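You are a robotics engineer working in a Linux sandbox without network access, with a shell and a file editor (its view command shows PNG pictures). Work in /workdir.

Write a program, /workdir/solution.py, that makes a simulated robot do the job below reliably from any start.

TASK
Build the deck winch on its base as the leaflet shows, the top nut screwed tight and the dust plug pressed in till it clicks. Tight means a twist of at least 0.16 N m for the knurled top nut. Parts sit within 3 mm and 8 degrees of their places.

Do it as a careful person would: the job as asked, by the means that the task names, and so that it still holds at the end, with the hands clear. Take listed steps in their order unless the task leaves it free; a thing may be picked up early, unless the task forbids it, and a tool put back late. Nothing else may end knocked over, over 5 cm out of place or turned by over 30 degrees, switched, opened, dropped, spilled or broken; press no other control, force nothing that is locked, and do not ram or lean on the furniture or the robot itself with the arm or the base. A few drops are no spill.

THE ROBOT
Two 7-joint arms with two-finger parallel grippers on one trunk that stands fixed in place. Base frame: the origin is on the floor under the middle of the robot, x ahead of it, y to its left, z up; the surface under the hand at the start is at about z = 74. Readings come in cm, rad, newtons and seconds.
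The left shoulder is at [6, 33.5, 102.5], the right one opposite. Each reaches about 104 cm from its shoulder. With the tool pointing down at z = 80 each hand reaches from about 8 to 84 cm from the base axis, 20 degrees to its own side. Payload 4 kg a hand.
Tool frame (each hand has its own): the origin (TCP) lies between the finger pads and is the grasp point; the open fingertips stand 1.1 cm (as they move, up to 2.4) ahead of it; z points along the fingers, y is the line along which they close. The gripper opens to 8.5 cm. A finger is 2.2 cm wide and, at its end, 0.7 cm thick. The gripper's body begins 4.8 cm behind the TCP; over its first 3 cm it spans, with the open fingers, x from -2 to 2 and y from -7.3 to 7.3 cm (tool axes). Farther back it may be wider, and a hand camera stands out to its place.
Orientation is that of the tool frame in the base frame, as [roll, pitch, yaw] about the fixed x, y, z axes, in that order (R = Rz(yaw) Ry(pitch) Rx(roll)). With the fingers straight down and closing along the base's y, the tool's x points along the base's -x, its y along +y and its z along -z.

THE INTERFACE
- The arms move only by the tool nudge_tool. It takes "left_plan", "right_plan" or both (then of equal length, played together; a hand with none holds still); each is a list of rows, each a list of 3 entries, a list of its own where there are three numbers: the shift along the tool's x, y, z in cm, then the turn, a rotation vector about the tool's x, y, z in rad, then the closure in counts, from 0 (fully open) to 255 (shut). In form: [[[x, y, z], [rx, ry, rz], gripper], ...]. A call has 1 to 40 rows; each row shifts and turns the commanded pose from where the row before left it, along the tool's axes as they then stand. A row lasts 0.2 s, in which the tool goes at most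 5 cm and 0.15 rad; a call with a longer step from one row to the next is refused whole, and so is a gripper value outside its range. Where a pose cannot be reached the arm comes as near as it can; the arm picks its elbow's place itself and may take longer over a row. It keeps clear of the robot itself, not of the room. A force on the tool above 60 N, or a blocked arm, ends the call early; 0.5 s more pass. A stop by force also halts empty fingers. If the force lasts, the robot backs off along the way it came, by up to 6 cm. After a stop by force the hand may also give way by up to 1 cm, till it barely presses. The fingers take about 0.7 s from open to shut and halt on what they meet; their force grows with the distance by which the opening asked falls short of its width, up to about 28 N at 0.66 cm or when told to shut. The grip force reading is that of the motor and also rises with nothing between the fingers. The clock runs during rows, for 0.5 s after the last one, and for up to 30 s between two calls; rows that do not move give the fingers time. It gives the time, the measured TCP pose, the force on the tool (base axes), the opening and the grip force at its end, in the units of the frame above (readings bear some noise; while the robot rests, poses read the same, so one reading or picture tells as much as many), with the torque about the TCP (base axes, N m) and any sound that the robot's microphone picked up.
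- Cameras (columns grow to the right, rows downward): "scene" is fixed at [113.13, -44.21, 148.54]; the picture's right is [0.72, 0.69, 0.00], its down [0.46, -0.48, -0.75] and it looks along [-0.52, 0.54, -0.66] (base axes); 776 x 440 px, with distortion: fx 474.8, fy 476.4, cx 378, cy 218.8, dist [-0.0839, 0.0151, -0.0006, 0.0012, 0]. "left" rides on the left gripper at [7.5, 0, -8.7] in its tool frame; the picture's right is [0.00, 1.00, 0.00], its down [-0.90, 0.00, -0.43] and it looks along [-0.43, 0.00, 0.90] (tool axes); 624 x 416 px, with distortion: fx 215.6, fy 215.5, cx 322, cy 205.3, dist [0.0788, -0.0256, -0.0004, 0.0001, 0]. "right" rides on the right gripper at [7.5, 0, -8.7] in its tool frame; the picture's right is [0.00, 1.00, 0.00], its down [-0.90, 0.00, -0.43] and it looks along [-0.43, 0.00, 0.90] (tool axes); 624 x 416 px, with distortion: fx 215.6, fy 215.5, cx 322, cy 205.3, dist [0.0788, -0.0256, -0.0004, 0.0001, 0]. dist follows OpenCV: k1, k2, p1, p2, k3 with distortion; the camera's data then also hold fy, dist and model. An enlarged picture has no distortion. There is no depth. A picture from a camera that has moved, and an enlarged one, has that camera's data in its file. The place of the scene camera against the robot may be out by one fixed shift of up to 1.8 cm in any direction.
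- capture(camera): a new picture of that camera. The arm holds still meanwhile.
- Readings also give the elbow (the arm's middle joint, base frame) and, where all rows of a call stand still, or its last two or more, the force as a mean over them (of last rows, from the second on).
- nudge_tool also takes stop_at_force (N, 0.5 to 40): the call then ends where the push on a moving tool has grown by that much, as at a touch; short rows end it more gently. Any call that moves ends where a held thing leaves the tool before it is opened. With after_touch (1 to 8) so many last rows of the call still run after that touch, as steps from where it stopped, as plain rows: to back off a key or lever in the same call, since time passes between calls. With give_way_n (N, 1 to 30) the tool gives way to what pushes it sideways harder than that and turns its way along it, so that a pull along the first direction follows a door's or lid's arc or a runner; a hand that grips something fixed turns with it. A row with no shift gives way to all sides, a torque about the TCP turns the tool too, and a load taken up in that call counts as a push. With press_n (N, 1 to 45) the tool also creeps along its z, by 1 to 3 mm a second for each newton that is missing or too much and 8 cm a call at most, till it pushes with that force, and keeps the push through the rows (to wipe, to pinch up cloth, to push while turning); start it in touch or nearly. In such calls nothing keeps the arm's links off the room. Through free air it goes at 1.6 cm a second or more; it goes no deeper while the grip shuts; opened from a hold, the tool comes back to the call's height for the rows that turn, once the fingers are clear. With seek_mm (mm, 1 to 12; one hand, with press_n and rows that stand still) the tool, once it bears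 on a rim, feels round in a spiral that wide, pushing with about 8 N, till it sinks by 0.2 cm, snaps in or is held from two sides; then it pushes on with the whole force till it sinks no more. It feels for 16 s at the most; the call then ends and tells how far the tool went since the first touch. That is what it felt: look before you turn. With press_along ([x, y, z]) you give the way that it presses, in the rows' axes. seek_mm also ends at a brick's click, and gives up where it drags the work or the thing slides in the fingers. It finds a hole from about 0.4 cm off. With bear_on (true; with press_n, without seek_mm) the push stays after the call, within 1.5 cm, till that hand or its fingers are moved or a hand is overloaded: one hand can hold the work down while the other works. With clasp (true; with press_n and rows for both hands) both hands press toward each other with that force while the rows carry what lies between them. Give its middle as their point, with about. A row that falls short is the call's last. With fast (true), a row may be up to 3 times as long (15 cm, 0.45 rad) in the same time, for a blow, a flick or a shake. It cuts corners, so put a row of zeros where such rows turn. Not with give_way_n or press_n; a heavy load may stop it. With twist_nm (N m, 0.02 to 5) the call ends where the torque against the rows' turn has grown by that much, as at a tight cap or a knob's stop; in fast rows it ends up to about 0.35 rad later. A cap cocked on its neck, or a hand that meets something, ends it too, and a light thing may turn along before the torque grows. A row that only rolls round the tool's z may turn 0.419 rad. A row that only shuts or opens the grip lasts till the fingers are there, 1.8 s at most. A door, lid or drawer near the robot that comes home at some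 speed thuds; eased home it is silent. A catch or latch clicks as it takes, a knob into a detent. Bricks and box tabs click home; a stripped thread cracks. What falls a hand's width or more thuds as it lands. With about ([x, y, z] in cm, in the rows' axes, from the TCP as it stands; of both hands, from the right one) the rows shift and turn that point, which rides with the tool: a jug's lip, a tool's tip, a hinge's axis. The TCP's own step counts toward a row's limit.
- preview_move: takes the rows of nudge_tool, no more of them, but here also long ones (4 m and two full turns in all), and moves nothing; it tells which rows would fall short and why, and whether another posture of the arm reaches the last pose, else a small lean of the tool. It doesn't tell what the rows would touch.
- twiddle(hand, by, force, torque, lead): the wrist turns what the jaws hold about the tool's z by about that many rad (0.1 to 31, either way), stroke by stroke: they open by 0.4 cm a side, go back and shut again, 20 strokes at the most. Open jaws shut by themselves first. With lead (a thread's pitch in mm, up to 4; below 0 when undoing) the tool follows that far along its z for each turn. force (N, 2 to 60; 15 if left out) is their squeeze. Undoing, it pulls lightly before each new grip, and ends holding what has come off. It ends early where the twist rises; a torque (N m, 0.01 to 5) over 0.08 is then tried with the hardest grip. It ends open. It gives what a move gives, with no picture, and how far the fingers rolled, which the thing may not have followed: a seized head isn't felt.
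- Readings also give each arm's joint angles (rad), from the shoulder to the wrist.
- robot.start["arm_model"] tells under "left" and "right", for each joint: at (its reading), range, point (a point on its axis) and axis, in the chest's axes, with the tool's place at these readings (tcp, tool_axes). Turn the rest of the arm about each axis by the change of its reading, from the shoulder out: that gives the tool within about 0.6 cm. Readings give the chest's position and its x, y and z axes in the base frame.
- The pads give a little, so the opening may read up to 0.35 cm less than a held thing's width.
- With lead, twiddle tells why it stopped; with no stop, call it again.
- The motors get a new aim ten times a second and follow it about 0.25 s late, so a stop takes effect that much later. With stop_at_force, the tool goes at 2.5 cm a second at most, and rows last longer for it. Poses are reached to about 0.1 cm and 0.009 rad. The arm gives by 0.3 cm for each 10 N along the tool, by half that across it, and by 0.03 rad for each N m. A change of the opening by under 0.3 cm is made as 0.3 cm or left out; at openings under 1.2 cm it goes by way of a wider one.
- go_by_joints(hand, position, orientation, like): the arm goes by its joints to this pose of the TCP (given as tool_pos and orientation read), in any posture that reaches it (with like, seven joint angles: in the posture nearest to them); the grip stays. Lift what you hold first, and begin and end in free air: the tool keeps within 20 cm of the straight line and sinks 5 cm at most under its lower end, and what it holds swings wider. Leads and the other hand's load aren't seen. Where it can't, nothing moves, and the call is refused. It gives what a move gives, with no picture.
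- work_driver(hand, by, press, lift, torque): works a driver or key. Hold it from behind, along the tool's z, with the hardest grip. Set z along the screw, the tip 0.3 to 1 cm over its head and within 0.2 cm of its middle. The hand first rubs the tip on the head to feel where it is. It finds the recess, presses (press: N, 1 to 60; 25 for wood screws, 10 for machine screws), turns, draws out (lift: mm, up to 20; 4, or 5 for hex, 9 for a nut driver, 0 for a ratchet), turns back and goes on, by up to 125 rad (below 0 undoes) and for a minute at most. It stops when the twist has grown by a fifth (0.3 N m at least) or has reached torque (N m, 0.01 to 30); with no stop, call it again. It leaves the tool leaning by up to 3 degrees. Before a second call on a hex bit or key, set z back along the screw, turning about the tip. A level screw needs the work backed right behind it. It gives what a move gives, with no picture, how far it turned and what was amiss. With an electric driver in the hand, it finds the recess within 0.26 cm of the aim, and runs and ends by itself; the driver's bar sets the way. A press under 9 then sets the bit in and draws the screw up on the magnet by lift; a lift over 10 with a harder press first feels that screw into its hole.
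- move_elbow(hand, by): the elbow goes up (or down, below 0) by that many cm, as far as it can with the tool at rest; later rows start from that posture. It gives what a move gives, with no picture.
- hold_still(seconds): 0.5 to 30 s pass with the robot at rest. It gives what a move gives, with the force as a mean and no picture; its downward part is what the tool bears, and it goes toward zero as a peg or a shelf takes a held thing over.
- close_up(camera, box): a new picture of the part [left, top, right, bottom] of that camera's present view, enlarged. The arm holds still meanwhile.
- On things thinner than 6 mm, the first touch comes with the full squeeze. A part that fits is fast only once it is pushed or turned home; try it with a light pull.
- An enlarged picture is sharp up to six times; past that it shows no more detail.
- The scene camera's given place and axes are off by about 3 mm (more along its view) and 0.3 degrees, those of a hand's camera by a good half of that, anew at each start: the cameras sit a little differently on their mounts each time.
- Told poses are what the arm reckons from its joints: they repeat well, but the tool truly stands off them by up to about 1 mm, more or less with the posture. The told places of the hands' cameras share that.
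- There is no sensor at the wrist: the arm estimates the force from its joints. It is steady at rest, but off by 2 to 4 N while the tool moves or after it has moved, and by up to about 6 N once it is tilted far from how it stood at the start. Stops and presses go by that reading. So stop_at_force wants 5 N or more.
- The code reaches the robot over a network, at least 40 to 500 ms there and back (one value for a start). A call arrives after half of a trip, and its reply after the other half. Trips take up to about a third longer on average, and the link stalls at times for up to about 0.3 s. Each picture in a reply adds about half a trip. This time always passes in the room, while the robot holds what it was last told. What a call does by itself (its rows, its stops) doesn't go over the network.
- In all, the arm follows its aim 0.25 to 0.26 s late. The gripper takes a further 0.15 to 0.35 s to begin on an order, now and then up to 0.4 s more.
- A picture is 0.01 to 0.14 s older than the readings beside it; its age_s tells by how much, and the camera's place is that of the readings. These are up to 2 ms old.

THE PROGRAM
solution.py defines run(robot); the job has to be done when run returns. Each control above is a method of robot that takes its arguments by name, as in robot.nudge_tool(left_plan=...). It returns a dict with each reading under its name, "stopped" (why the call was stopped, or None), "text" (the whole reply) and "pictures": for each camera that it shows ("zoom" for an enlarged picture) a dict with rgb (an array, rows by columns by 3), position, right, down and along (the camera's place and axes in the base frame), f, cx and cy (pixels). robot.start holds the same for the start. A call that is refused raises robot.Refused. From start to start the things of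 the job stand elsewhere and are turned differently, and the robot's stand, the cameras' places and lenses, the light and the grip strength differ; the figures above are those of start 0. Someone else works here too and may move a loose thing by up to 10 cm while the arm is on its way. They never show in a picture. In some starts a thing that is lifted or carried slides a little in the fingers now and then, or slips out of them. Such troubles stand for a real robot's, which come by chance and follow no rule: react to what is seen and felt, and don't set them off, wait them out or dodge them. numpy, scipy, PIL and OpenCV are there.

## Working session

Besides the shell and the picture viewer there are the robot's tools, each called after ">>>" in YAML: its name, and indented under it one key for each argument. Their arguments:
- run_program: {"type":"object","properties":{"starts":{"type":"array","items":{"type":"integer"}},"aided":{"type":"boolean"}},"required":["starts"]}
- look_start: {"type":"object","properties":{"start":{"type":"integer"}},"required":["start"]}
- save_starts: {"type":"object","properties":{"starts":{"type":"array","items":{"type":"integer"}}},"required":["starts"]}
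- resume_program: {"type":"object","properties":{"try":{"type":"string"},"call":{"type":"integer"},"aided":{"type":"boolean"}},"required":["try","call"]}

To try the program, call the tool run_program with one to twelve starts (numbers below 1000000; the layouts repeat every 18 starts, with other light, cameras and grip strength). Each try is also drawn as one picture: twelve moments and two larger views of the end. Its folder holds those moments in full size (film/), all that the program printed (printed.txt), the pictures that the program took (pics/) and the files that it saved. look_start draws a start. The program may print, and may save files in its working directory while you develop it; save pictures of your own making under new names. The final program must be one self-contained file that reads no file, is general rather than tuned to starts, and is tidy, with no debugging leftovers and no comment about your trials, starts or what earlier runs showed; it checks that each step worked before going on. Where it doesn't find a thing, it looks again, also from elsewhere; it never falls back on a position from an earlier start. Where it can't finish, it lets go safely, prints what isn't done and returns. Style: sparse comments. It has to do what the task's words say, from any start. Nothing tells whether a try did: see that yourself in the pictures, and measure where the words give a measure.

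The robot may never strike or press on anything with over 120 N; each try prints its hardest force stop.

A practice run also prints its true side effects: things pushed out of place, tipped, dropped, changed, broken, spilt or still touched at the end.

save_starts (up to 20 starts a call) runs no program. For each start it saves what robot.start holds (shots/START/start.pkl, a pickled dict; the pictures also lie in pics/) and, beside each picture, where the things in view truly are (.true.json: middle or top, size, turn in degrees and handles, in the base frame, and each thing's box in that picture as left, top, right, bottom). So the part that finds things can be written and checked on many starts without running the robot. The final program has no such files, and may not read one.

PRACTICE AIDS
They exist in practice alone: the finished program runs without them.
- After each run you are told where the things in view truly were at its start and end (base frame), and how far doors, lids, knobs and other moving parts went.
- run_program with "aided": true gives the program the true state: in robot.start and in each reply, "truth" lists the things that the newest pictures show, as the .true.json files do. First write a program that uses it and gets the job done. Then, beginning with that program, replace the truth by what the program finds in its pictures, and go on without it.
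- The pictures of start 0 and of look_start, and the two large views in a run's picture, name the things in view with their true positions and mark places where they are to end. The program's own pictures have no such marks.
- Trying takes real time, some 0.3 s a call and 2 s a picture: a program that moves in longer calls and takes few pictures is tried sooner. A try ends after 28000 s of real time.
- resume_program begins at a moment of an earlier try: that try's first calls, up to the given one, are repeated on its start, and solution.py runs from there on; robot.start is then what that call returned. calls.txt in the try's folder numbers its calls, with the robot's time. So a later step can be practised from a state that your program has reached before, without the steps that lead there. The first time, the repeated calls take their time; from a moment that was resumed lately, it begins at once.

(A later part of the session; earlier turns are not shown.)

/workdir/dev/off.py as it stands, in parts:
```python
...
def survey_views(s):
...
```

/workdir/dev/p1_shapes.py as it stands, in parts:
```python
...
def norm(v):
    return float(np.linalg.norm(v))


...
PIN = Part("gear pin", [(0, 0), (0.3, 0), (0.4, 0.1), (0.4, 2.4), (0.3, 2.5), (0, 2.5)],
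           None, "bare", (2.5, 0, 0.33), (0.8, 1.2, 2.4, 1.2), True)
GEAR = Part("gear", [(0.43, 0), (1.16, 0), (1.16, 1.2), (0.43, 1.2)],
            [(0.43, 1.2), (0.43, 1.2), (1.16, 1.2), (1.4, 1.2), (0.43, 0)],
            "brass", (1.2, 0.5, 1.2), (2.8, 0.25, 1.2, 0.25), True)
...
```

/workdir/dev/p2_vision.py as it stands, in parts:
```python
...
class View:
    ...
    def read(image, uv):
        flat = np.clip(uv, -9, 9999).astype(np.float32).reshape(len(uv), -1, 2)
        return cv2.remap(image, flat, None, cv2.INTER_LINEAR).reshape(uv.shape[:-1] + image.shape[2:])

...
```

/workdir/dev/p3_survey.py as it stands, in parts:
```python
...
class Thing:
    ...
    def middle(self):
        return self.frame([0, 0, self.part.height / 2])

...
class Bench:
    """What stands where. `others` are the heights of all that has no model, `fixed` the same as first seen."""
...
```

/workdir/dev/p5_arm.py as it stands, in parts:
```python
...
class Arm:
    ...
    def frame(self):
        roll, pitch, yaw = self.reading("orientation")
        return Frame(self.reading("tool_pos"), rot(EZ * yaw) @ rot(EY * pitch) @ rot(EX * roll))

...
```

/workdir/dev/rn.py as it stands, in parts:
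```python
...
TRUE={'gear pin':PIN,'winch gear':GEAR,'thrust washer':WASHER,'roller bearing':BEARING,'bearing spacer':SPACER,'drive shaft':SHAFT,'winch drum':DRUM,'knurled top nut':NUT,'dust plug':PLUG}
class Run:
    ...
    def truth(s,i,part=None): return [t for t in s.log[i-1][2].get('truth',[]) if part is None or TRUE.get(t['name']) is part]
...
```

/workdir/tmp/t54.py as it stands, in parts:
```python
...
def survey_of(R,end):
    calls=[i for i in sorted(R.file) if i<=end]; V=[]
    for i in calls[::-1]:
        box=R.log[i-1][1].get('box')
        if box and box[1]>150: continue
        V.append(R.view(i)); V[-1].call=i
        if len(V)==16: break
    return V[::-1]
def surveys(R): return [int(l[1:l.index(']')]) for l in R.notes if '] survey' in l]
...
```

```bash
cd /workdir && cat dev/p6_job.py
```

```text
# ---------------------------------------------------------------- the job

Step = collections.namedtuple("Step", "part y home entry")
# Heights of each part's foot over the bench: when it rests in its place, and as it begins to enter.
STEPS = [Step(PIN, PIN_CIRCLE, 1.8, DISC), Step(PIN, -PIN_CIRCLE, 1.8, DISC),
         Step(GEAR, PIN_CIRCLE, DISC, 4.3), Step(GEAR, -PIN_CIRCLE, DISC, 4.3),
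         Step(WASHER, 0, COLLAR, POST), Step(BEARING, 0, 4.7, POST), Step(SPACER, 0, 6.5, POST),
         Step(BEARING, 0, 7.7, POST), Step(SHAFT, 0, 5.8, POST), Step(DRUM, 0, 2.8, 12.2),
         Step(NUT, 0, 10.5, 12.2), Step(PLUG, 0, 11.45, 12.2)]
NUT_TRAVEL, NUT_PITCH, NUT_TORQUE = 0.6, 2, 0.3
TOUCH = 8
PATIENCE = 14
CLEAR, FAINT = 0.18, 0.09
HUNT = [ZERO, ZERO] + [rot(EZ * angle * DEG) @ EX * 0.17 for angle in (0, 180, 120, 300, 240, 60)]
OVERVIEWS = np.array([(45.5, 37, 25, 0), (45.5, 12, 0, 0), (63, 12, 180, 25), (63, 37, 180, 25)])
ELSEWHERE = np.array([(0, 0, 0, 0), (2, -4, 0, 0), (-2, 4, 0, 0)])


class Job:
    def __init__(self, robot):
        self.link, self.bench = Link(robot), Bench()
        self.arms = [Arm(self.link, name) for name in SIDE]
        self.mishap = None
        self.surveys, self.screwed, self.done = 0, 0.0, 0

    def use(self, arm):
        for other in self.arms:
            if other is not arm:
                other.park(self.bench.room())

    def clear_hands(self):
        for arm in self.arms:
            if arm.grip:
                self.put_aside(arm)
        for arm in self.arms:
            arm.park(None if self.bench.others is None else self.bench.room())

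    # -- looking

    def survey(self):
        self.clear_hands()
        views, places = [], OVERVIEWS + ELSEWHERE[self.surveys % len(ELSEWHERE)]
        self.surveys += 1
        for arm in self.arms:
            shots = []
            arm.open_to(OPEN)
            for place in places:
                arm.move(arm.aloft(*place), settle=True)
                if arm.calibration < 0.58:
                    arm.calibrate()
                shots += [(picture, arm.frame()) for picture in (arm.picture(), arm.picture([0, 0, 40], 20))]
            arm.park()
            views += [View(picture, tool @ arm.mount, tool) for picture, tool in shots]
        self.bench.read(views)
        note("survey", [(t.part.name, t.frame.o.round(1).tolist()) for t in self.bench.loose])

    def inspect(self, point, half, seen=()):
        """A close picture of a point, from above or from another side than those seen; None if out of reach."""
        room, found = self.bench.room(), []
        for arm, yaw, tilt in itertools.product(self.arms, YAWS[::2], np.array([-5, 12, 25, 45]) * DEG):
            pose = np.r_[point - attitude(yaw, tilt) @ arm.mount([0, 0, 20]), yaw, tilt]
            rise = max(safe_heights(room, bulk(OPEN), pose[None])[0] - pose[2], 0)
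            (pose,), (cost,) = arm.judge(raised(pose, rise)[None], 0)
            sameness = sum(max(1 - norm(tool_frame(pose)(arm.mount.o) - view.camera.o) / 18, 0) for view in seen)
            found.append((cost + 0.3 * rise + 3 * abs(tilt - 25 * DEG) * (not seen) + 8 * sameness + arm.parked
                          + 0.2 * abs(pose[3] - arm.pose()[3]), arm, pose))
        for cost, arm, pose in sorted(found, key=lambda option: option[0])[:12]:
            if cost < 100 and route(arm.chain, arm.joints(), room, bulk(OPEN), arm.pose(), pose):
                self.use(arm)
                arm.travel(room, pose, OPEN)
                view = arm.look(point, half)
                arm.raise_elbow()
                return view
        return None

    def gauge_base(self):
        """The base, seen from near by, gives the bench's height."""
        bench = self.bench
        view = self.inspect(bench.base(EZ * DISC), 7.5)
        frame, support = max((fit([view] if view else [], BASE, bench.base.moved(EZ * z), FLAT + SPIN + shifts(EZ), 0.5)
                              for z in (-0.3, 0, 0.3)), key=lambda found: found[1])
        note("gauge", frame.o, rotvec(frame.R), support)
        if support < 0.3:
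            self.clear_hands()
            self.bench = Bench()
            raise Trouble("the base is not where it seemed to be")
        for thing in bench.loose:
            thing.frame = thing.frame.moved(EZ * (frame.o[2] - bench.level))
        bench.base, bench.level = frame, frame.o[2]

    def seek(self, seat, places):
        """Looks at places, each from three sides, till it has made out the part that belongs on a seat."""
        best, done = (0.0, None), []
        for point in places:
            if best[0] < CLEAR and all(norm(point - other) > 5 for other in done):
                done.append(point)
                views = []
                for _ in range(3):
                    views += filter(None, [self.inspect(point, 8, views)])
                if len(views) > 1:
                    best = max(best, self.bench.identify(views, seat, point), key=lambda pair: pair[0])
        if best[0] < FAINT:
            raise Trouble(f"the {seat.part.name} is not to be seen", weight=1 + len(done) // 3, where=places[0])
        return best[1]

    def approach(self, carry):
        """Brings the hand over a thing and looks; gives the pose to take it in, or None if it looks otherwise."""
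        arm, thing, part = carry.arm, carry.thing, carry.thing.part
        self.use(arm)
        arm.travel(self.bench.room(), carry.pick, part.width + SLACK)
        view, shape = arm.look(thing.middle(), part.size + 2.5), Group(thing.frame, [thing], self.bench.built())
        frame, support = fit([view], shape, thing.frame, FLAT, 0.7)
        tipped = fit([view], shape, frame, FLAT + turns(frame, frame(EZ * part.height), EX, EY), 0.1, 20.0, rough=0.05)[0]
        note(" look", frame.o - thing.frame.o, norm(rotvec(tipped.R @ frame.R.T)) / DEG, support)
        if support < 0.2 or not thing.sure and (support < 0.33 or norm(rotvec(tipped.R @ frame.R.T)) > PLUMB):
            return None
        pose, thing.frame = carry.pick + np.r_[frame.o - thing.frame.o, 0, 0], frame
        return pose

    def regauge(self, arm):
        """Looks at the held part and measures how it sits in the fingers; gives the picture."""
        part, tool = arm.grip.part, arm.frame()
        frame = tool @ arm.grip.held()
        view = arm.look(frame(EZ * part.height / 3), max(3.4, part.radius + 1.2, part.height / 1.5))
        pinch, (x, y, z) = frame(EZ * np.mean(part.band)), frame.R.T
        moves, stiffness, tries = shifts(x, y, z) + turns(frame, pinch, y), np.array([0, 0, 1500, 1500.0]), []
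        for slide, lean in itertools.product((0, -0.8, -0.4, 0.4), (0, -0.14, 0.14)):
            start = frame.moved(z * slide + np.cross(y * lean, frame.o - pinch), y * lean)
            found, support = fit([view], part, start, moves, 0.8 if tries else 0.35, stiffness, margin=-0.02)
            tries.append((support - 0.06 * bool(tries) - 0.1 * abs(slide) - 0.2 * abs(lean), found))
        tries.append(fit([view], part, frame, moves, 0.8, stiffness, margin=-0.02)[::-1])
        support, found = max(tries[:-1] + [(tries[-1][0] - 0.05, tries[-1][1])], key=lambda pair: pair[0])
        lean = rotvec(frame.R.T @ found.R)[1]
        note(" hold", frame.inverse()(found.o), lean / DEG, support, tries[0][0])
        if support > 0.2:
            if abs(lean) < 2.5 * DEG:
                start = Frame(found(EZ * np.mean(part.band)) - z * np.mean(part.band), frame.R)
                found, lean = fit([view], part, start, moves[:3], 0.2, stiffness[:3], margin=-0.02)[0], 0
            tilt = arm.grip.tilt - lean
            arm.grip = Grip(part, tilt, -attitude(0, tilt) @ tool.inverse()(found.o))
        return view

    def sight(self, arm, view, seat):
        """Where the seat is, as this picture shows the base and what is on it."""
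        base, held = self.bench.base, Thing(arm.grip.part, arm.frame() @ arm.grip.held())
        frame, support = fit([view], Group(base, self.bench.built(), [held]), base, FLAT + shifts(EZ), 0.3,
                             np.array([0, 0, 1500.0]))
        note(" base", frame.o - base.o, support)
        return seat.frame.o + (frame.o - base.o) * (support > 0.25)

    def shows(self, arm, thing):
        """Whether the hand's camera shows a thing in its place."""
        view = arm.look(thing.middle(), max(3.4, thing.part.radius + 1.2))
        others = [other for other in self.bench.built() if other is not thing]
        frame, support = fit([view], Group(thing.frame, [thing], others), thing.frame, FLAT + shifts(EZ), 0.3)
        note(" check", frame.o - thing.frame.o, support, contrast([view], thing, others))
        return support > 0.2 and norm(frame.o - thing.frame.o) < 0.27

    # -- handling

    def take(self, carry, pose):
        arm, thing, part = carry.arm, carry.thing, carry.thing.part
        if norm((pose - arm.pose())[:2]) > 0.3:
            arm.move(np.r_[pose[:2], arm.pose()[2], pose[3:]], 1.0)
        tips = tool_frame(pose)(hand_points(hand_boxes(part.width)[:2], 2, 2))[:, 2].min()
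        heights = thing.points()[:, 2]
        arm.move(raised(pose, max(heights.max() - tips, 0) + 0.8), 2.5)
        # The pads' edges are rounded, so a thin thing is taken as deep as the ground lets them go.
        deeper = np.clip(tips - thing.middle()[2] + 0.55, 0, 0.6) if part is WASHER or np.ptp(heights) < 1 else 0
        touched = arm.move(raised(pose, -deeper), 0.5, settle=True, touch=TOUCH)
        note(" down", arm.pose() - pose, touched, arm.reading("contact_force"), "deeper", deeper)
        self.bench.misses.append((thing, pose))
        if touched and arm.pose()[2] > pose[2] + 0.3:
            raise Trouble(f"the fingers met something above the {part.name}")
        arm.jaws(SHUT)
        note(" shut", arm.width(), arm.pose() - pose, arm.reading("contact_force"))
        lean = pose[4] - carry.grip.tilt
        offset = carry.grip.offset + (arm.pose() - pose)[:3] @ leaning(pose[3], lean) * [1, 0, 1]
        arm.grip = Grip(part, arm.pose()[4] - lean, offset)
        if not -0.45 < arm.width() - part.width < 0.25 or arm.lift(1.5, 0.5, touch=18):
            arm.release()
            raise Trouble(f"the jaws did not get the {part.name}")
        self.bench.misses.pop()
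        self.bench.loose.remove(thing)

    def aim(self, arm, foot, yaw):
        """Brings the held part's foot to a point."""
        for _ in range(3):
            arm.move(arm.grip.pose(foot, yaw), 1.0, settle=True)
            if norm((arm.foot() - foot)[:2]) < 0.05:
                break

    def insert(self, carry):
        arm, seat, part, yaw = carry.arm, carry.seat, carry.thing.part, carry.put[3]
        hover = seat.frame.o + EZ * (seat.entry + 0.9)
        # A seat beside the post is approached from outside.
        arm.travel(self.bench.room(), arm.grip.pose(hover + (hover - self.bench.base.o) * [1, 1, 0], yaw))
        if norm((arm.foot() - hover)[:2]) > 1:
            arm.move(arm.grip.pose(np.r_[hover[:2], arm.foot()[2]], yaw), 1.0)
        for attempt, aside in enumerate(HUNT):
            arm.move(arm.grip.pose(hover, yaw), 2.0, settle=True)
            foot = self.sight(arm, self.regauge(arm), seat)
            self.aim(arm, foot + aside + EZ * (seat.entry + 0.6), yaw)
            touched = arm.lift(foot[2] - arm.foot()[2] - 0.3, 0.4, settle=True, touch=TOUCH + 3 * bool(attempt))
            above = arm.foot()[2] - foot[2]
            note(" sink", arm.foot() - foot, touched, arm.reading("contact_force"), arm.width())
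            if above < min(seat.entry - 0.3, 1.0):
                return
            if 0.35 < abs(above - seat.entry) < 1.0:
                # It stands on the rim, which tells how low it hangs in the fingers.
                arm.grip = Grip(part, arm.grip.tilt, arm.grip.offset + EZ * (above - seat.entry))
            arm.lift(hover[2] - arm.foot()[2])
        raise Trouble(f"the {part.name} does not go in")

    def set_down(self, arm, grip, pose):
        """Puts the held part where a grip would hold it in a pose."""
        place, lean = tool_frame(pose) @ grip.held(), pose[4] - grip.tilt
        arm.travel(self.bench.room(), pose)
        arm.move(arm.grip.pose(place.o + EZ * 1.8, pose[3], lean), 2.0, settle=True)
        self.regauge(arm)
        arm.move(arm.grip.pose(place.o + EZ * 1.0, pose[3], lean), 1.0)
        arm.lift(-1.25, 0.3, settle=True, touch=TOUCH - 2)
        note(" set down", arm.foot() - place.o, arm.reading("contact_force"))
        thing = Thing(grip.part, Frame(np.r_[arm.foot()[:2], place.o[2]], place.R))
        self.let_go(arm)
        self.bench.loose.append(thing)

    def put_aside(self, arm):
        """Puts what the hand holds on a bare place, or at the last on what is under it."""
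        room, grip = self.bench.room(), arm.grip
        thing, points = Thing(grip.part, Frame(arm.foot())), bulk(arm.width(), grip)
        for seat in itertools.chain(*(free_seats([arm], self.bench, thing, lying) for lying in (False, True))):
            poses, costs = free_poses(room, grip, stances(Thing(grip.part, seat.frame.moved(EZ * 0.4))))
            poses, awkward = arm.judge(raised(poses, -0.4), TRAVEL)
            for pose in poses[np.argsort(costs + awkward + 0.3 * abs(poses[:, 3] - arm.pose()[3]))[:3]]:
                if route(arm.chain, arm.joints(), room, points, arm.pose(), pose):
                    return self.set_down(arm, grip, pose)
        arm.lift(self.bench.level - arm.foot()[2], 0.4, touch=TOUCH)
        self.let_go(arm)

    def let_go(self, arm):
        arm.release()
        arm.lift(2.0, 0.7, settle=True)

    def fit_part(self, step):
        bench, part = self.bench, step.part
        seat = Seat(part, Frame(bench.base([0, step.y, step.home])), step.entry - step.home)
        self.link.clicked = False
        while sum(thing.part is part for thing in bench.loose + bench.fitted) < COUNTS[part]:
            thing = self.seek(seat, bench.hiding_places(seat, bench.base.o if self.mishap is None else self.mishap))
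            if seat.holds(thing):
                return bench.fitted.append(seat)
            bench.adopt(thing)
        carry = self.pick_for(seat)
        self.insert(carry)
        if part is PLUG:
            self.press(carry.arm)
        self.let_go(carry.arm)
        if not self.shows(carry.arm, seat) and not seat.holds(self.seek(seat, [seat.middle()])):
            raise Trouble(f"the {part.name} is not in its place")
        bench.fitted.append(seat)

    def pick_for(self, seat):
        """Takes a part in a grip that suits its seat, by way of other places where it has to."""
        bench, part = self.bench, seat.part
        for _ in range(8):
            things = [thing for thing in bench.loose if thing.part is part]
            on_base = [thing for thing in things if abs(bench.base.inverse()(thing.middle())[:2]).max() < 7]
            carry = first_carry(self.arms, bench, on_base or things, seat)
            if carry is None:
                raise Trouble(f"the {part.name} cannot be taken", weight=3)
            note("take", part.name, carry.arm.name, carry.thing.middle(), "cost", carry.cost, "grip", carry.grip.offset, carry.grip.tilt / DEG, "pick", carry.pick[3:] / DEG, "put", carry.put[:3], carry.put[3:] / DEG, "direct" * (carry.seat is seat))
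            pose = self.approach(carry)
            if pose is None:
                bench.loose.remove(carry.thing)
                bench.misses.append((carry.thing, carry.pick))
                bench.adopt(self.seek(seat, [carry.thing.middle()]))
                continue
            self.take(carry, pose)
            if carry.seat is seat:
                return carry
            self.set_down(carry.arm, carry.grip, carry.put)
        raise Trouble(f"the {part.name} does not come to hand")

    def reach_over(self, thing, height, opening):
        """Brings a hand upright over a fitted thing, the fingertips a little above a height on it."""
        room, grip, found = self.bench.room(), Grip(thing.part, 0.0, EZ * (height + tip_ahead(opening))), []
        for arm in self.arms:
            poses, costs = arm.judge(np.array([grip.pose(thing.frame.o, yaw) for yaw in YAWS]), 2.0)
            costs += 0.5 * abs(poses[:, 3] - arm.mid_yaw) + 0.3 * abs(poses[:, 3] - arm.pose()[3]) + arm.parked
            found += [(cost, arm, pose) for cost, pose in zip(costs, poses)]
        for _, arm, pose in sorted(found, key=lambda option: option[0])[:20]:
            if route(arm.chain, arm.joints(), room, bulk(opening), arm.pose(), pose):
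                self.use(arm)
                arm.travel(room, pose, opening)
                arm.move(raised(pose, 1.5), 1.0, settle=True)
                return arm, pose
        raise Trouble(f"the {thing.part.name} is out of reach")

    def tighten(self, nut):
        arm, pose = self.reach_over(nut, 0.45 - min(self.screwed, NUT_TRAVEL), NUT.width + SLACK)
        arm.move(pose, 0.5, settle=True, touch=TOUCH)
        for _ in range(5):
            reply = arm.call("twiddle", hand=arm.name, by=12.0, force=25, torque=NUT_TORQUE, lead=NUT_PITCH)
            self.screwed += reply["fingers rolled"] / (2 * math.pi) * NUT_PITCH / 10
            tight = "torque asked" in (reply["stopped"] or "")
            note(" twiddle", self.screwed, reply["stopped"], arm.pose(), reply.get("heard"))
            if tight:
                break
        arm.open_to(arm.width())
        arm.lift(2.0, 0.7, settle=True)
        down = Thing(NUT, nut.frame.moved(-EZ * NUT_TRAVEL))
        if not tight or not (self.shows(arm, down) or self.screwed > 0.8 * NUT_TRAVEL):
            raise Trouble("the top nut is not down tight", weight=3)
        nut.frame = down.frame

    def press(self, arm):
        for force in (16, 24, 32):
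            if not self.link.clicked:
                arm.lift(-3.0, 0.2, settle=True, touch=force)
                note(" press", arm.pose(), arm.reading("contact_force"), self.link.readings.get("heard"))

    def push_home(self, plug):
        """Presses with the shut fingertips on a plug that has not clicked yet."""
        arm, _ = self.reach_over(plug, PLUG.height, 0.0)
        self.press(arm)
        arm.lift(2.0, 0.7, settle=True)
        if not self.link.clicked:
            raise Trouble("the dust plug did not click", weight=5)

    # -- the whole

    def persist(self, action, *arguments):
        """Does something; after each trouble it clears the hands, surveys the bench anew and tries again."""
        patience = PATIENCE
        while patience > 0:
            try:
                if patience < PATIENCE or not self.surveys:
                    self.survey()
                return action(*arguments)
            except Trouble as trouble:
                note("TROUBLE", trouble, trouble.where)
                print(f"Trouble: {trouble}.")
                patience -= trouble.weight
                if trouble.where is not None:
                    self.mishap = trouble.where
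        raise GiveUp

    def build(self):
        self.persist(self.gauge_base)
        for step in STEPS:
            self.persist(self.fit_part, step)
            if step.part is NUT:
                self.persist(self.tighten, self.bench.fitted[-1])
            if step.part is PLUG and not self.link.clicked:
                self.persist(self.push_home, self.bench.fitted[-1])
            self.done += 1

    def withdraw(self):
        for _ in range(4):
            try:
                return self.clear_hands()
            except Trouble as trouble:
                print(f"Trouble: {trouble}.")


def run(robot):
    job = Job(robot)
    try:
        job.build()
        print("The winch is built.")
    except GiveUp:
        print(f"Gave up. Not done: {', '.join(step.part.name for step in STEPS[job.done:])}.")
    finally:
        job.withdraw()
```

```bash
cd /workdir && cat dev/hooks.py dev/h_drop.py dev/build.py tmp/ed.py dev/rn.py; ls runs | tail -30; ls tmp/*.py | wc -l
```

```text
import pickle, traceback, gzip
np.set_printoptions(precision=2, suppress=True, linewidth=200)
LOG, SNAPS, JOB = [], [], []
NOTES = open("notes.txt", "w")
def note(*a):
    print(f"[{len(LOG)}]", *[f"{x:.2f}" if isinstance(x, (float, np.floating)) else x for x in a], file=NOTES, flush=True)
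class Logger:
    def __init__(s, robot): s.robot, s.start, s.Refused = robot, robot.start, robot.Refused
    def __getattr__(s, name):
        def call(**k):
            r = getattr(s.robot, name)(**k)
            LOG.append((name, k, {a: b for a, b in r.items() if a != "pictures"}, {c: {a: b for a, b in p.items() if a != "rgb"} for c, p in r.get("pictures", {}).items()}))
            odd = [a for a in r if "reach" in a or a == "heard"]
            if odd or (r.get("stopped") and "stop_at_force" not in k): note("  *", name, r.get("stopped"), {a: r[a] for a in odd})
            return r
        return call
def snap(label, **more):
    job = JOB[0]; b = job.bench
    fr = lambda f: None if f is None else (f.o.copy(), f.R.copy())
    th = lambda ts: [(t.part.name, fr(t.frame)) for t in ts]
    h = lambda m: None if m is None else m.astype(np.float16)
    SNAPS.append(dict(more, call=len(LOG), label=label, done=job.done, level=b.level, base=fr(b.base), leaflet=fr(b.leaflet),
                      others=h(b.others), fixed=h(b.fixed), top=b.top, loose=th(b.loose), fitted=th(b.fitted),
                      arms=[dict(mount=fr(a.mount), calibration=a.calibration, closure=a.closure, parked=a.parked, turned=a.turned, mid_yaw=a.mid_yaw, joints=a.joints(),
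                                 grip=a.grip and (a.grip.part.name, a.grip.tilt, a.grip.offset)) for a in job.arms]))
def hook(cls, name):
    def deco(outer):
        inner = getattr(cls, name)
        setattr(cls, name, lambda s, *a, **k: outer(inner, s, *a, **k))
    return deco
TRUE = {'gear pin': PIN, 'winch gear': GEAR, 'thrust washer': WASHER, 'roller bearing': BEARING, 'bearing spacer': SPACER, 'drive shaft': SHAFT, 'winch drum': DRUM, 'knurled top nut': NUT, 'dust plug': PLUG}
def true_of(part, n=1):
    seen = {tuple(t['centre']): t['tilt'] for l in [l for l in LOG if l[3]][-n:] for t in l[2].get('truth', []) if TRUE.get(t['name']) is part}
    return list(seen.items())
@hook(Job, "__init__")
def _(inner, s, robot): JOB.append(s); inner(s, robot)
@hook(Job, "pick_for")
def _(inner, s, seat): snap("pick_for", seat=(seat.part.name, seat.frame.o, seat.entry)); return inner(s, seat)
@hook(Arm, "look")
def _(inner, s, *a):
    v = inner(s, *a); v.call = len(LOG); return v
@hook(Bench, "identify")
def _(inner, s, views, seat, point):
    snap("identify", views=[v.call for v in views], seat=(seat.part.name, seat.frame.o, seat.entry), point=point)
    like, t = inner(s, views, seat, point)
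    note("identify", seat.part.name, "at", point.round(0), "->", like, t and t.middle(), t and round(math.acos(np.clip(t.frame.R[2, 2], -1, 1)) / DEG), "true", true_of(seat.part, 3))
    return like, t
_run = run
def run(robot):
    try: _run(Logger(robot))
    except Exception: traceback.print_exc(file=__import__("sys").stdout); traceback.print_exc(file=NOTES)
    finally:
        pickle.dump(LOG, open("log.pkl", "wb"))
        note("clock", [l[2]["clock"] for l in LOG if "clock" in l[2]][-1:])
        st = {k: v for k, v in robot.start.items() if k != "pictures"}
        st["pictures"] = {c: {a: b for a, b in p.items() if a != "rgb"} for c, p in robot.start.get("pictures", {}).items()}
        pickle.dump((st, SNAPS), gzip.open("snaps.pkl.gz", "wb"))
# practice only: opens the fingers part way through a carry, once per step; a step that fails is skipped
RNG, DROPPED = [None], set()
@hook(Job, "insert")
def _(inner, s, carry):
    if RNG[0] is None: RNG[0] = np.random.default_rng(int(s.bench.base.o[0] * 1e6) % 100000)
    rng, arm = RNG[0], carry.arm
    if s.done in DROPPED or s.done not in DROP_STEPS or rng.random() > DROP_SHARE:
        DROPPED.add(s.done)
        return inner(s, carry)
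    DROPPED.add(s.done)
    seat = carry.seat; hover = seat.frame.o + EZ * (seat.entry + 0.9)
    goal = arm.grip.pose(hover + (hover - s.bench.base.o) * [1, 1, 0], carry.put[3])
    way = route(arm.chain, arm.joints(), s.bench.room(), bulk(arm.width(), arm.grip), arm.pose(), goal, low=True)[0]
    k = int(len(way) * rng.random() ** 0.6) + 1
    arm.move(way[0], 2.5); arm.move(way[:k], 2.5)
    tip = rng.uniform(-0.35, 0.35)
    arm.move(arm.pose() + [0, 0, 1.5 * abs(tip), 0, tip])
    note("DROP", seat.part.name, "from", arm.foot() - s.bench.base.o, "tip", tip / DEG)
    where = arm.pose()[:3]; arm.release()
    raise Trouble("induced drop", where=where)
@hook(Job, "persist")
def _(inner, s, action, *a):
    try: return inner(s, action, *a)
    except GiveUp:
        note("SKIPPED", STEPS[s.done].part.name); print("SKIPPED", STEPS[s.done].part.name)
        s.clear_hands()
        if action == s.fit_part:
            step = a[0]; have = [t for t in s.bench.loose if t.part is step.part]
            s.bench.fitted.append(Seat(step.part, Frame(s.bench.base([0, step.y, step.home])), step.entry - step.home))
PATIENCE, DROP_STEPS, DROP_SHARE = 7, range(12), 0.75
import glob, sys, re
src = "".join(open(f).read() for f in sorted(glob.glob('/workdir/dev/p[0-9]_*.py')))
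if 'final' in sys.argv: src = "".join(l for l in src.splitlines(True) if not l.lstrip().startswith('note('))
else: src += open('/workdir/dev/hooks.py').read() + "".join(open(f).read() for f in sys.argv[1:])
compile(src, 'solution.py', 'exec'); open('/workdir/solution.py', 'w').write(src); print(len(src.splitlines()), 'lines')
def sub(f,a,b,n=1):
    f='/workdir/dev/'+f; s=open(f).read(); assert s.count(a)>=1,(f,a); assert n!=1 or s.count(a)==1,(f,a,s.count(a)); open(f,'w').write(s.replace(a,b))
def between(f,a,b,new):
    f='/workdir/dev/'+f; s=open(f).read(); i=s.index(a); j=s.index(b,i) if b else len(s); open(f,'w').write(s[:i]+new+s[j:])
P1,P2,P3,P4,P5,P6='p1_shapes.py p2_vision.py p3_survey.py p4_plan.py p5_arm.py p6_job.py'.split()
"""access to a dev run: snapshots and views by call number"""
exec(open('/workdir/dev/off.py').read())
import gzip
PARTS={p.name:p for p in COUNTS}
TRUE={'gear pin':PIN,'winch gear':GEAR,'thrust washer':WASHER,'roller bearing':BEARING,'bearing spacer':SPACER,'drive shaft':SHAFT,'winch drum':DRUM,'knurled top nut':NUT,'dust plug':PLUG}
class Run:
    def __init__(s,name):
        s.dir='/workdir/runs/'+name; s.log=pickle.load(open(s.dir+'/log.pkl','rb')); s.start,s.snaps=pickle.load(gzip.open(s.dir+'/snaps.pkl.gz'))
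        files=sorted((f for f in glob.glob(s.dir+'/pics/*.png') if not f.split('/')[-1].startswith('000')),key=lambda f:int(f.split('/')[-1].split('_')[0])); s.file={}; s.last={}; last=None
        for i,(n,k,r,p) in enumerate(s.log,1):
            if 'left_tool_pos' in r: last=r
            if p: s.file[i]=files.pop(0)
            s.last[i]=last
        s.mount={h:Frame(*a['mount']) for h,a in zip(SIDE,s.snaps[-1]['arms'])}
        import os
        s.notes=open(s.dir+('/notes.txt' if os.path.exists(s.dir+'/notes.txt') else '/printed.txt')).read().splitlines()
    def view(s,i):
        h=s.log[i-1][1]['camera']; r=s.last[i]; tool=Frame(r[h+'_tool_pos'],euler(r[h+'_orientation']))
        return View(load(s.file[i][:-4]),tool@s.mount[h],tool,r[h+'_grip_width'])
    def truth(s,i,part=None): return [t for t in s.log[i-1][2].get('truth',[]) if part is None or TRUE.get(t['name']) is part]
    def snap(s,i): return [d for d in s.snaps if d['call']<=i][-1]
    def bench(s,i):
        d=i if isinstance(i,dict) else s.snap(i); b=Bench(); b.level=d['level']; b.base=Frame(*d['base']); b.leaflet=Frame(*d['leaflet']); b.others=d['others'].astype(np.float32)
        b.fixed=d.get('fixed',s.snaps[0]['others']).astype(np.float32); b.top=d.get('top',b.fixed<7)
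        b.loose,b.fitted=([Thing(PARTS[n],Frame(*f)) for n,f in d[k]] for k in ('loose','fitted')); return b
def seat_of(d): n,o,e=d['seat']; return Seat(PARTS[n],Frame(o),e)
def tilt_of(t): return round(math.acos(np.clip(t.frame.R[2,2],-1,1))/DEG)
020_start32
020_start33
020_start34
020_start35
021_start1
022_start0
022_start10
022_start12
022_start14
022_start16
022_start17
022_start3
022_start4
022_start5
022_start6
022_start7
022_start8
023_start1
023_start11
023_start12
023_start13
023_start15
023_start2
023_start3
023_start4
023_start5
023_start6
023_start8
023_start9
024_start1
46
```

```bash
cd /workdir && cp -r dev bak/dev_ctx6 && cat dev/off.py && cat tmp/t54.py tmp/t55.py tmp/t52.py && cat tmp/dry.py
```

```text
import glob, json, pickle, sys, time
sys.path.insert(0,'/workdir/tmp'); sys.path.insert(0,'/workdir/dev')
for _f in sorted(glob.glob('/workdir/dev/p[0-9]_*.py')): exec(compile(open(_f).read(),_f,'exec'))
from meas import load
def note(*a): print(*a)
from mont import mont
np.set_printoptions(precision=3, suppress=True, linewidth=170)
def euler(o): return rot(EZ*o[2])@rot(EY*o[1])@rot(EX*o[0])
_a=np.array([-.4302,0,.9027]); _a/=norm(_a)
def nominal(h): return Frame([7.507,0,-8.709 if h=='left' else -8.752],np.stack([EY,np.cross(_a,EY),_a],1))
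def shots(run):
    log=pickle.load(open(run+'/log.pkl','rb')); files=sorted(glob.glob(run+'/pics/*.png'))[3:]; out=[]; last=None
    for n,k,r,p in log:
        if 'left_tool_pos' in r: last=r
        if p:
            h=k['camera']; f=files.pop(0)
            out.append(dict(h=h,pic=load(f[:-4]),box=k.get('box'),tool=None if h=='scene' else Frame(last[h+'_tool_pos'],euler(last[h+'_orientation'])),w=last.get(h+'_grip_width'),f=f))
    return out
def overlay(v,shape,frame,margin=0.06,gamma=1,col=(0,0,255),im=None,k=1):
    if im is None: im=cv2.resize(cv2.cvtColor((255*(np.clip(v.rgb,0,255)/255)**gamma).astype(np.uint8),cv2.COLOR_RGB2BGR),None,fx=k,fy=k,interpolation=cv2.INTER_CUBIC)
    P=frame(shape.edges(frame.inverse()(v.camera.o))[0]); P=P[v.sees(P,margin)]
    for u in (v.pixels(P)+.5)*k-.5: cv2.circle(im,(int(round(u[0])),int(round(u[1]))),1,col,-1)
    return im
RUNS={int(d.split('start')[1])%18:d for d in glob.glob('/workdir/runs/007_*')+glob.glob('/workdir/runs/019_*')+glob.glob('/workdir/runs/020_*')}
def truth(s):
    T={}
    for f in glob.glob(f'/workdir/shots/{s%18}/pics/*.true.json'):
        for t in json.load(open(f))['things']: T[(t['name'],tuple(t['centre']))]=t
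    return list(T.values())
def bgr(v,gamma=1): return cv2.cvtColor((255*(np.clip(v.rgb,0,255)/255)**gamma).astype(np.uint8),cv2.COLOR_RGB2BGR)
def survey_views(s):
    S=shots(RUNS[s]); M={}; V=[]
    for sh in S:
        if sh['box'] and sh['box'][1]==190:
            m=nominal(sh['h']); v=View(sh['pic'],m,None)
            fr,sup=max([fit([v],pad_edges(OPEN),Frame(m.R[:,2]*d),shifts(*m.R.T),0.5) for d in (-.6,-.3,0,.3,.6)],key=lambda a:a[1])
            M[sh['h']]=m.moved(-fr.o)
    for sh in S:
        if not(sh['box'] and sh['box'][1]>150):
            v=View(sh['pic'],sh['tool']@M[sh['h']],sh['tool']); v.h=sh['h']; V.append(v)
    return V
exec(open('/workdir/dev/rn.py').read())
def survey_of(R,end):
    calls=[i for i in sorted(R.file) if i<=end]; V=[]
    for i in calls[::-1]:
        box=R.log[i-1][1].get('box')
        if box and box[1]>150: continue
        V.append(R.view(i)); V[-1].call=i
        if len(V)==16: break
    return V[::-1]
def surveys(R): return [int(l[1:l.index(']')]) for l in R.notes if '] survey' in l]
if __name__=='__main__':
    R=Run(sys.argv[1]); p=np.array(eval(sys.argv[2])); V=survey_of(R,surveys(R)[int(sys.argv[3])]); ims=[]
    for v in V:
        u=v.pixels(p[None])[0]
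        if not v.sees(p[None])[0]: continue
        k=int(3*v.scale(p)); a=bgr(v); b=cv2.cvtColor(np.uint8(255*v.mask('bare')),cv2.COLOR_GRAY2BGR)
        for im in (a,b):
            im=cv2.copyMakeBorder(im,99,99,99,99,0); x,y=u.round().astype(int)+99; ims.append(cv2.resize(im[y-k:y+k,x-k:x+k],(150,150),interpolation=cv2.INTER_CUBIC))
        print(v.call,round(v.scale(p),1),end=' | ')
    mont(ims,10,'tmp/a.png')
    ra=Raster((20,-66),(106,66)); sh=ra.share(V,'bare',76.5); sc=ring_mean(sh,0,0.33)-ring_mean(sh,0.65,1.3); i,j=((p[:2]-ra.low)/CELL).round().astype(int)
    print(); print(sc[i-3:i+4,j-3:j+4].round(2)); print('peaks above',sum(s>sc[i-3:i+4,j-3:j+4].max() for _,s in ra.peaks(sc,0.3,0.8)))
    print(fit(sharpest(V,p,4),PIN,Frame(np.r_[p[:2],74]),FLAT,0.54)[1])
exec(open('/workdir/tmp/t54.py').read().split("if __name__")[0])
ims=[]
for run in sys.argv[1:]:
    R=Run(run); V=survey_of(R,surveys(R)[0]); b=Bench(); b.read(V); ra=b.raster
    floor=np.maximum(ra.share(V,'bench',74.1),0); plate=abs(b.within(b.base)).max(0)
    allowed=b.top&(plate>7)&(ring_mean(floor,0.7,1.9)>0.3)
    sh=ra.share(V,'bare',76.5); sc=ring_mean(sh,0,0.33)-ring_mean(sh,0.65,1.3)
    print([(xy.round().tolist(),round(s,2)) for xy,s in ra.peaks(sc*allowed,0.4,0.8)][:40])
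    im=np.stack([floor*255,b.top*120,np.minimum(b.others*60,255)],2).astype(np.uint8)
    for xy,s in ra.peaks(sc*allowed,0.4,0.8): cv2.circle(im,tuple(int(x) for x in ((xy-ra.low)/CELL)[::-1]),4,(255,255,255),1)
    ims.append(im)
mont(ims,2,'tmp/a.png')
exec(open('/workdir/dev/rn.py').read())
from scipy.spatial.transform import Rotation as Rot
class L:
    def __init__(s,st): s.readings=dict(st)
def arms_at(R,sn):
    st=dict(R.start); st['pictures']={h:dict(p,rgb=np.zeros((416,624,3))) for h,p in st['pictures'].items()}
    link=L(st); arms=[Arm(link,h) for h in SIDE]; link.readings=dict(R.last[sn['call']])
    for a,d in zip(arms,sn['arms']): a.turned,a.parked,a.mid_yaw,a.mount=d['turned'],d['parked'],d['mid_yaw'],Frame(*d['mount'])
    return arms
def desc(c,seat): return None if c is None else f"{c.arm.name[0]} c{c.cost:.1f} off {c.grip.offset.round(2)} tilt {c.grip.tilt/DEG:.0f} pick {(c.pick[3:]/DEG).round()} {'direct' if c.seat is seat else 'relay %s %d'%(c.seat.frame.o.round(),tilt_of(c.seat))}"
if __name__=='__main__':
  for d in sorted(glob.glob('runs/023_*')):
    R=Run(d[5:])
    for l in R.notes:
        if 'cannot be taken' in l:
            call=int(l[1:l.index(']')]); sn=[s for s in R.snaps if s['label']=='pick_for' and s['call']<=call][-1]
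            b=R.bench(sn); seat=seat_of(sn); things=[t for t in b.loose if t.part is seat.part]; t0=time.time()
            c=first_carry(arms_at(R,sn),b,things,seat)
            print(d[14:],call,sn['call'],seat.part.name,[(t.middle().round(1),tilt_of(t)) for t in things],desc(c,seat),round(time.time()-t0))
"""kinematic dry run of the whole job: no pictures, no contacts"""
exec(open('/workdir/tmp/mock.py').read().split("STEPS=[")[0])
from scipy.spatial.transform import Rotation as Rot
VERB=False; SHOW=('take',)
def note(*a):
    if VERB or str(a[0]).startswith(SHOW): print('  ',*[round(x,2) if isinstance(x,float) else x for x in a])
class Dry:
    class Refused(Exception): pass
    def __init__(s,st):
        s.start=st; s.r={k:v for k,v in st.items() if k not in('pictures','arm_model')}; s.chain={h:Chain(st,h) for h in SIDE}; s.n=0; s.clock=0; s.script={}; s.held={h:0 for h in SIDE}
        s.q={h:np.array(st[h+'_joint angles'],float) for h in SIDE}; s.maxsw=0
        for h in SIDE: s.put(h)
    def put(s,h):
        f=s.chain[h].forward(s.q[h])[0]; s.r[h+'_joint angles']=s.q[h].copy(); s.r[h+'_tool_pos']=f.o; s.r[h+'_orientation']=Rot.from_matrix(f.R).as_euler('xyz')
    def reply(s,**k): s.n+=1; return dict(s.r,**dict(dict(stopped=None),**k))
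    def nudge_tool(s,stop_at_force=None,**plans):
        extra={}
        for key,rows in plans.items():
            if not key.endswith('_plan'): continue
            h=key[:-5]; c=s.chain[h]; goal=c.forward(s.q[h])[0]; assert 1<=len(rows)<=40,len(rows); s.clock+=0.7+0.2*len(rows)
            for sh,tu,g in rows:
                assert norm(sh)<=5 and norm(tu)<=0.15,(sh,tu)
                goal=goal@Frame(sh,rot(tu))
                for _ in range(4):
                    tool,P,A=c.forward(s.q[h]); J=np.r_[np.cross(A,tool.o-P).T/100,A.T]
                    s.q[h]=s.q[h]+J.T@np.linalg.solve(J@J.T+1e-6*np.eye(6),np.r_[(goal.o-tool.o)/100,rotvec(goal.R@tool.R.T)])
                if (s.q[h]<c.low).any() or (s.q[h]>c.high).any(): print('   JOINT LIMIT',h,s.q[h])
            w=OPEN-g*0.0336
            if g==255:
                if not s.held[h] and len(rows)==1:
                    t=min(s.job.bench.loose+s.job.bench.fitted,key=lambda t:norm(t.middle()-goal.o)); s.held[h]=t.part.width*(norm(t.middle()-goal.o)<8)
                w=s.held[h]
            else: s.held[h]=0
            s.r[h+'_grip_width']=w; s.put(h)
            if stop_at_force and stop_at_force>12:
                extra['heard']='snap'
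        return s.reply(**extra)
    def twiddle(s,**k): return s.reply(**{'stopped':'the twist at the wrist rose to the torque asked for','fingers rolled':18.9})
    def capture(s,camera,**k): return s.reply(pictures={camera:s.start['pictures'][camera],'zoom':s.start['pictures'][camera]})
    close_up=capture
    def hold_still(s,**k): return s.reply()
class View:
    def __init__(s,p,camera,*a,**k): s.camera=camera
def fit(views,shape,frame,*a,**k): return frame,0.6
Arm.calibrate=lambda s:None
def contrast(*a): return 1.0
def dry(s,prepare=None):
    robot=Dry(pickle.load(open(f'/workdir/shots/{s}/start.pkl','rb'))); job=robot.job=Job(robot); b0=bench(s)
    def read(views):
        if job.bench.base is None: job.bench.base,job.bench.leaflet,job.bench.others,job.bench.loose=b0.base,b0.leaflet,b0.others,b0.loose; job.bench.fixed=b0.others.copy()
        return True
    job.bench.read=read
    if prepare: prepare(job,robot)
    t=time.time(); job.build(); job.withdraw(); print('layout',s,'calls',robot.n,'clock',round(robot.clock),'cpu',round(time.time()-t,1))
if __name__=='__main__':
    def prep(job,robot):
        ins=job.insert; n=[0]
        def insert(c):
            n[0]+=1
            if n[0] in (2,7): raise Trouble('test')
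            ins(c)
        job.insert=insert
    for s in map(int,sys.argv[1:]): dry(s,prep)
```

```bash
cd /workdir && cat > tmp/t61.py <<'E'
"""Bench.read on the first survey of recorded runs: are all 12 parts found?"""
exec(open('/workdir/tmp/t54.py').read().split("if __name__")[0])
def check(name,V,s):
    b=Bench(); t0=time.time(); b.read(V); T=[t for t in truth(s) if t['name'] in TRUE]; bad=[]
    for t in T:
        d=min([norm(x.middle()-t['centre']) for x in b.loose if x.part is TRUE[t['name']]] or [99])
        if d>0.6: bad.append((t['name'],t['centre'],round(d,1)))
    print(name,len(b.loose),len(b.doubtful),'truth',len(T),bad,round(time.time()-t0),flush=True)
if sys.argv[1]=='a':
    for s in range(18): check(f'L{s}',survey_views(s),s)
else:
    for d in sorted(glob.glob('runs/022_*')+glob.glob('runs/023_*')):
        R=Run(d[5:]); check(d,survey_of(R,surveys(R)[0]),int(d.split('start')[1]))
E
(python3 tmp/t61.py a > tmp/o_a.txt 2>&1 &) ; python3 tmp/t61.py b 2>&1 | cut -c1-200; cat tmp/o_a.txt | cut -c1-200
```

```text
runs/022_start0 12 0 truth 12 [] 7
runs/022_start10 12 0 truth 12 [] 7
runs/022_start12 11 1 truth 12 [('winch gear', [64.5, 1.5, 74.6], 7.8)] 7
runs/022_start14 12 0 truth 12 [] 6
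runs/022_start16 12 0 truth 12 [] 7
runs/022_start17 12 0 truth 12 [] 7
runs/022_start3 12 0 truth 12 [] 6
runs/022_start4 12 0 truth 12 [] 6
runs/022_start5 12 0 truth 12 [] 7
runs/022_start6 12 0 truth 12 [] 6
runs/022_start7 12 0 truth 12 [] 6
runs/022_start8 12 0 truth 12 [] 7
runs/023_start1 12 0 truth 12 [] 6
runs/023_start11 12 0 truth 12 [] 7
runs/023_start12 11 1 truth 12 [('winch gear', [64.5, 1.5, 74.6], 7.8)] 6
runs/023_start13 11 7 truth 12 [('gear pin', [48.2, 11.1, 75.2], 7.7)] 5
runs/023_start15 12 0 truth 12 [] 7
runs/023_start2 12 0 truth 12 [] 5
runs/023_start3 12 0 truth 12 [] 4
runs/023_start4 12 0 truth 12 [] 4
runs/023_start5 12 0 truth 12 [] 4
runs/023_start6 12 0 truth 12 [] 4
runs/023_start8 12 0 truth 12 [] 4
runs/023_start9 12 0 truth 12 [] 4
L0 12 0 truth 12 [] 7
L1 12 0 truth 12 [] 6
L2 12 0 truth 12 [] 7
L3 12 0 truth 12 [] 6
L4 12 0 truth 12 [] 6
L5 12 0 truth 12 [] 6
L6 12 0 truth 12 [] 6
L7 12 0 truth 12 [] 6
L8 12 0 truth 12 [] 5
L9 12 0 truth 12 [] 6
L10 12 0 truth 12 [] 6
L11 12 0 truth 12 [] 7
L12 12 0 truth 12 [] 7
L13 12 0 truth 12 [] 6
L14 12 0 truth 12 [] 6
L15 12 0 truth 12 [] 7
L16 12 0 truth 12 [] 6
L17 12 0 truth 12 [] 6
```

```bash
cd /workdir && cat > tmp/t62.py <<'E'
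exec(open('/workdir/tmp/t54.py').read().split("if __name__")[0])
_sp=standing_parts
def standing_parts(views,raster,part,level,allowed):
    f=_sp(views,raster,part,level,allowed)
    if part in SHOWP: print(part.name,[(round(s,2),t.frame.o[:2].round(1).tolist()) for s,t in sorted(f,key=lambda p:-p[0])[:6]])
    return f
for name,SHOWP in (('022_start12',[GEAR]),('023_start13',[PIN])):
    R=Run(name); V=survey_of(R,surveys(R)[0]); b=Bench(); b.read(V)
    print([(t['name'],t['centre'],t.get('tilt')) for t in truth(int(name.split('start')[1])) if TRUE.get(t['name']) in SHOWP])
# all supports of true parts
SHOWP=[]
E
python3 tmp/t62.py; python3 tmp/t54.py 023_start13 "(48.2,11.1,76.3)" 0
```

```text
gear [(0.47, [60.4, 8.2]), (0.32, [64.6, 1.4])]
[('winch gear', [64.5, 1.5, 74.6], 0), ('winch gear', [60.4, 8.1, 74.6], 0)]
gear pin [(0.52, [41.2, 8.0]), (0.31, [38.3, 21.4]), (0.27, [41.1, 21.3]), (0.27, [47.9, 11.2]), (0.23, [53.7, 5.9]), (0.22, [77.7, 3.2])]
[('gear pin', [41.1, 7.9, 75.2], 0), ('gear pin', [48.2, 11.1, 75.2], 0)]
5 6.3 | 8 5.6 | 9 12.9 | 11 5.3 | 22 5.5 | 23 12.8 | 28 5.3 | 
[[-0.07  0.01  0.13  0.22  0.19  0.11 -0.02]
 [-0.07  0.07  0.27  0.46  0.48  0.31  0.1 ]
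 [-0.06  0.07  0.33  0.58  0.66  0.46  0.2 ]
 [-0.07  0.04  0.3   0.55  0.66  0.47  0.18]
 [-0.08 -0.02  0.15  0.34  0.4   0.26  0.08]
 [-0.09 -0.06  0.02  0.11  0.14  0.07 -0.02]
 [-0.08 -0.08 -0.07 -0.04 -0.04 -0.05 -0.08]]
peaks above 40
0.5022670567468258
```

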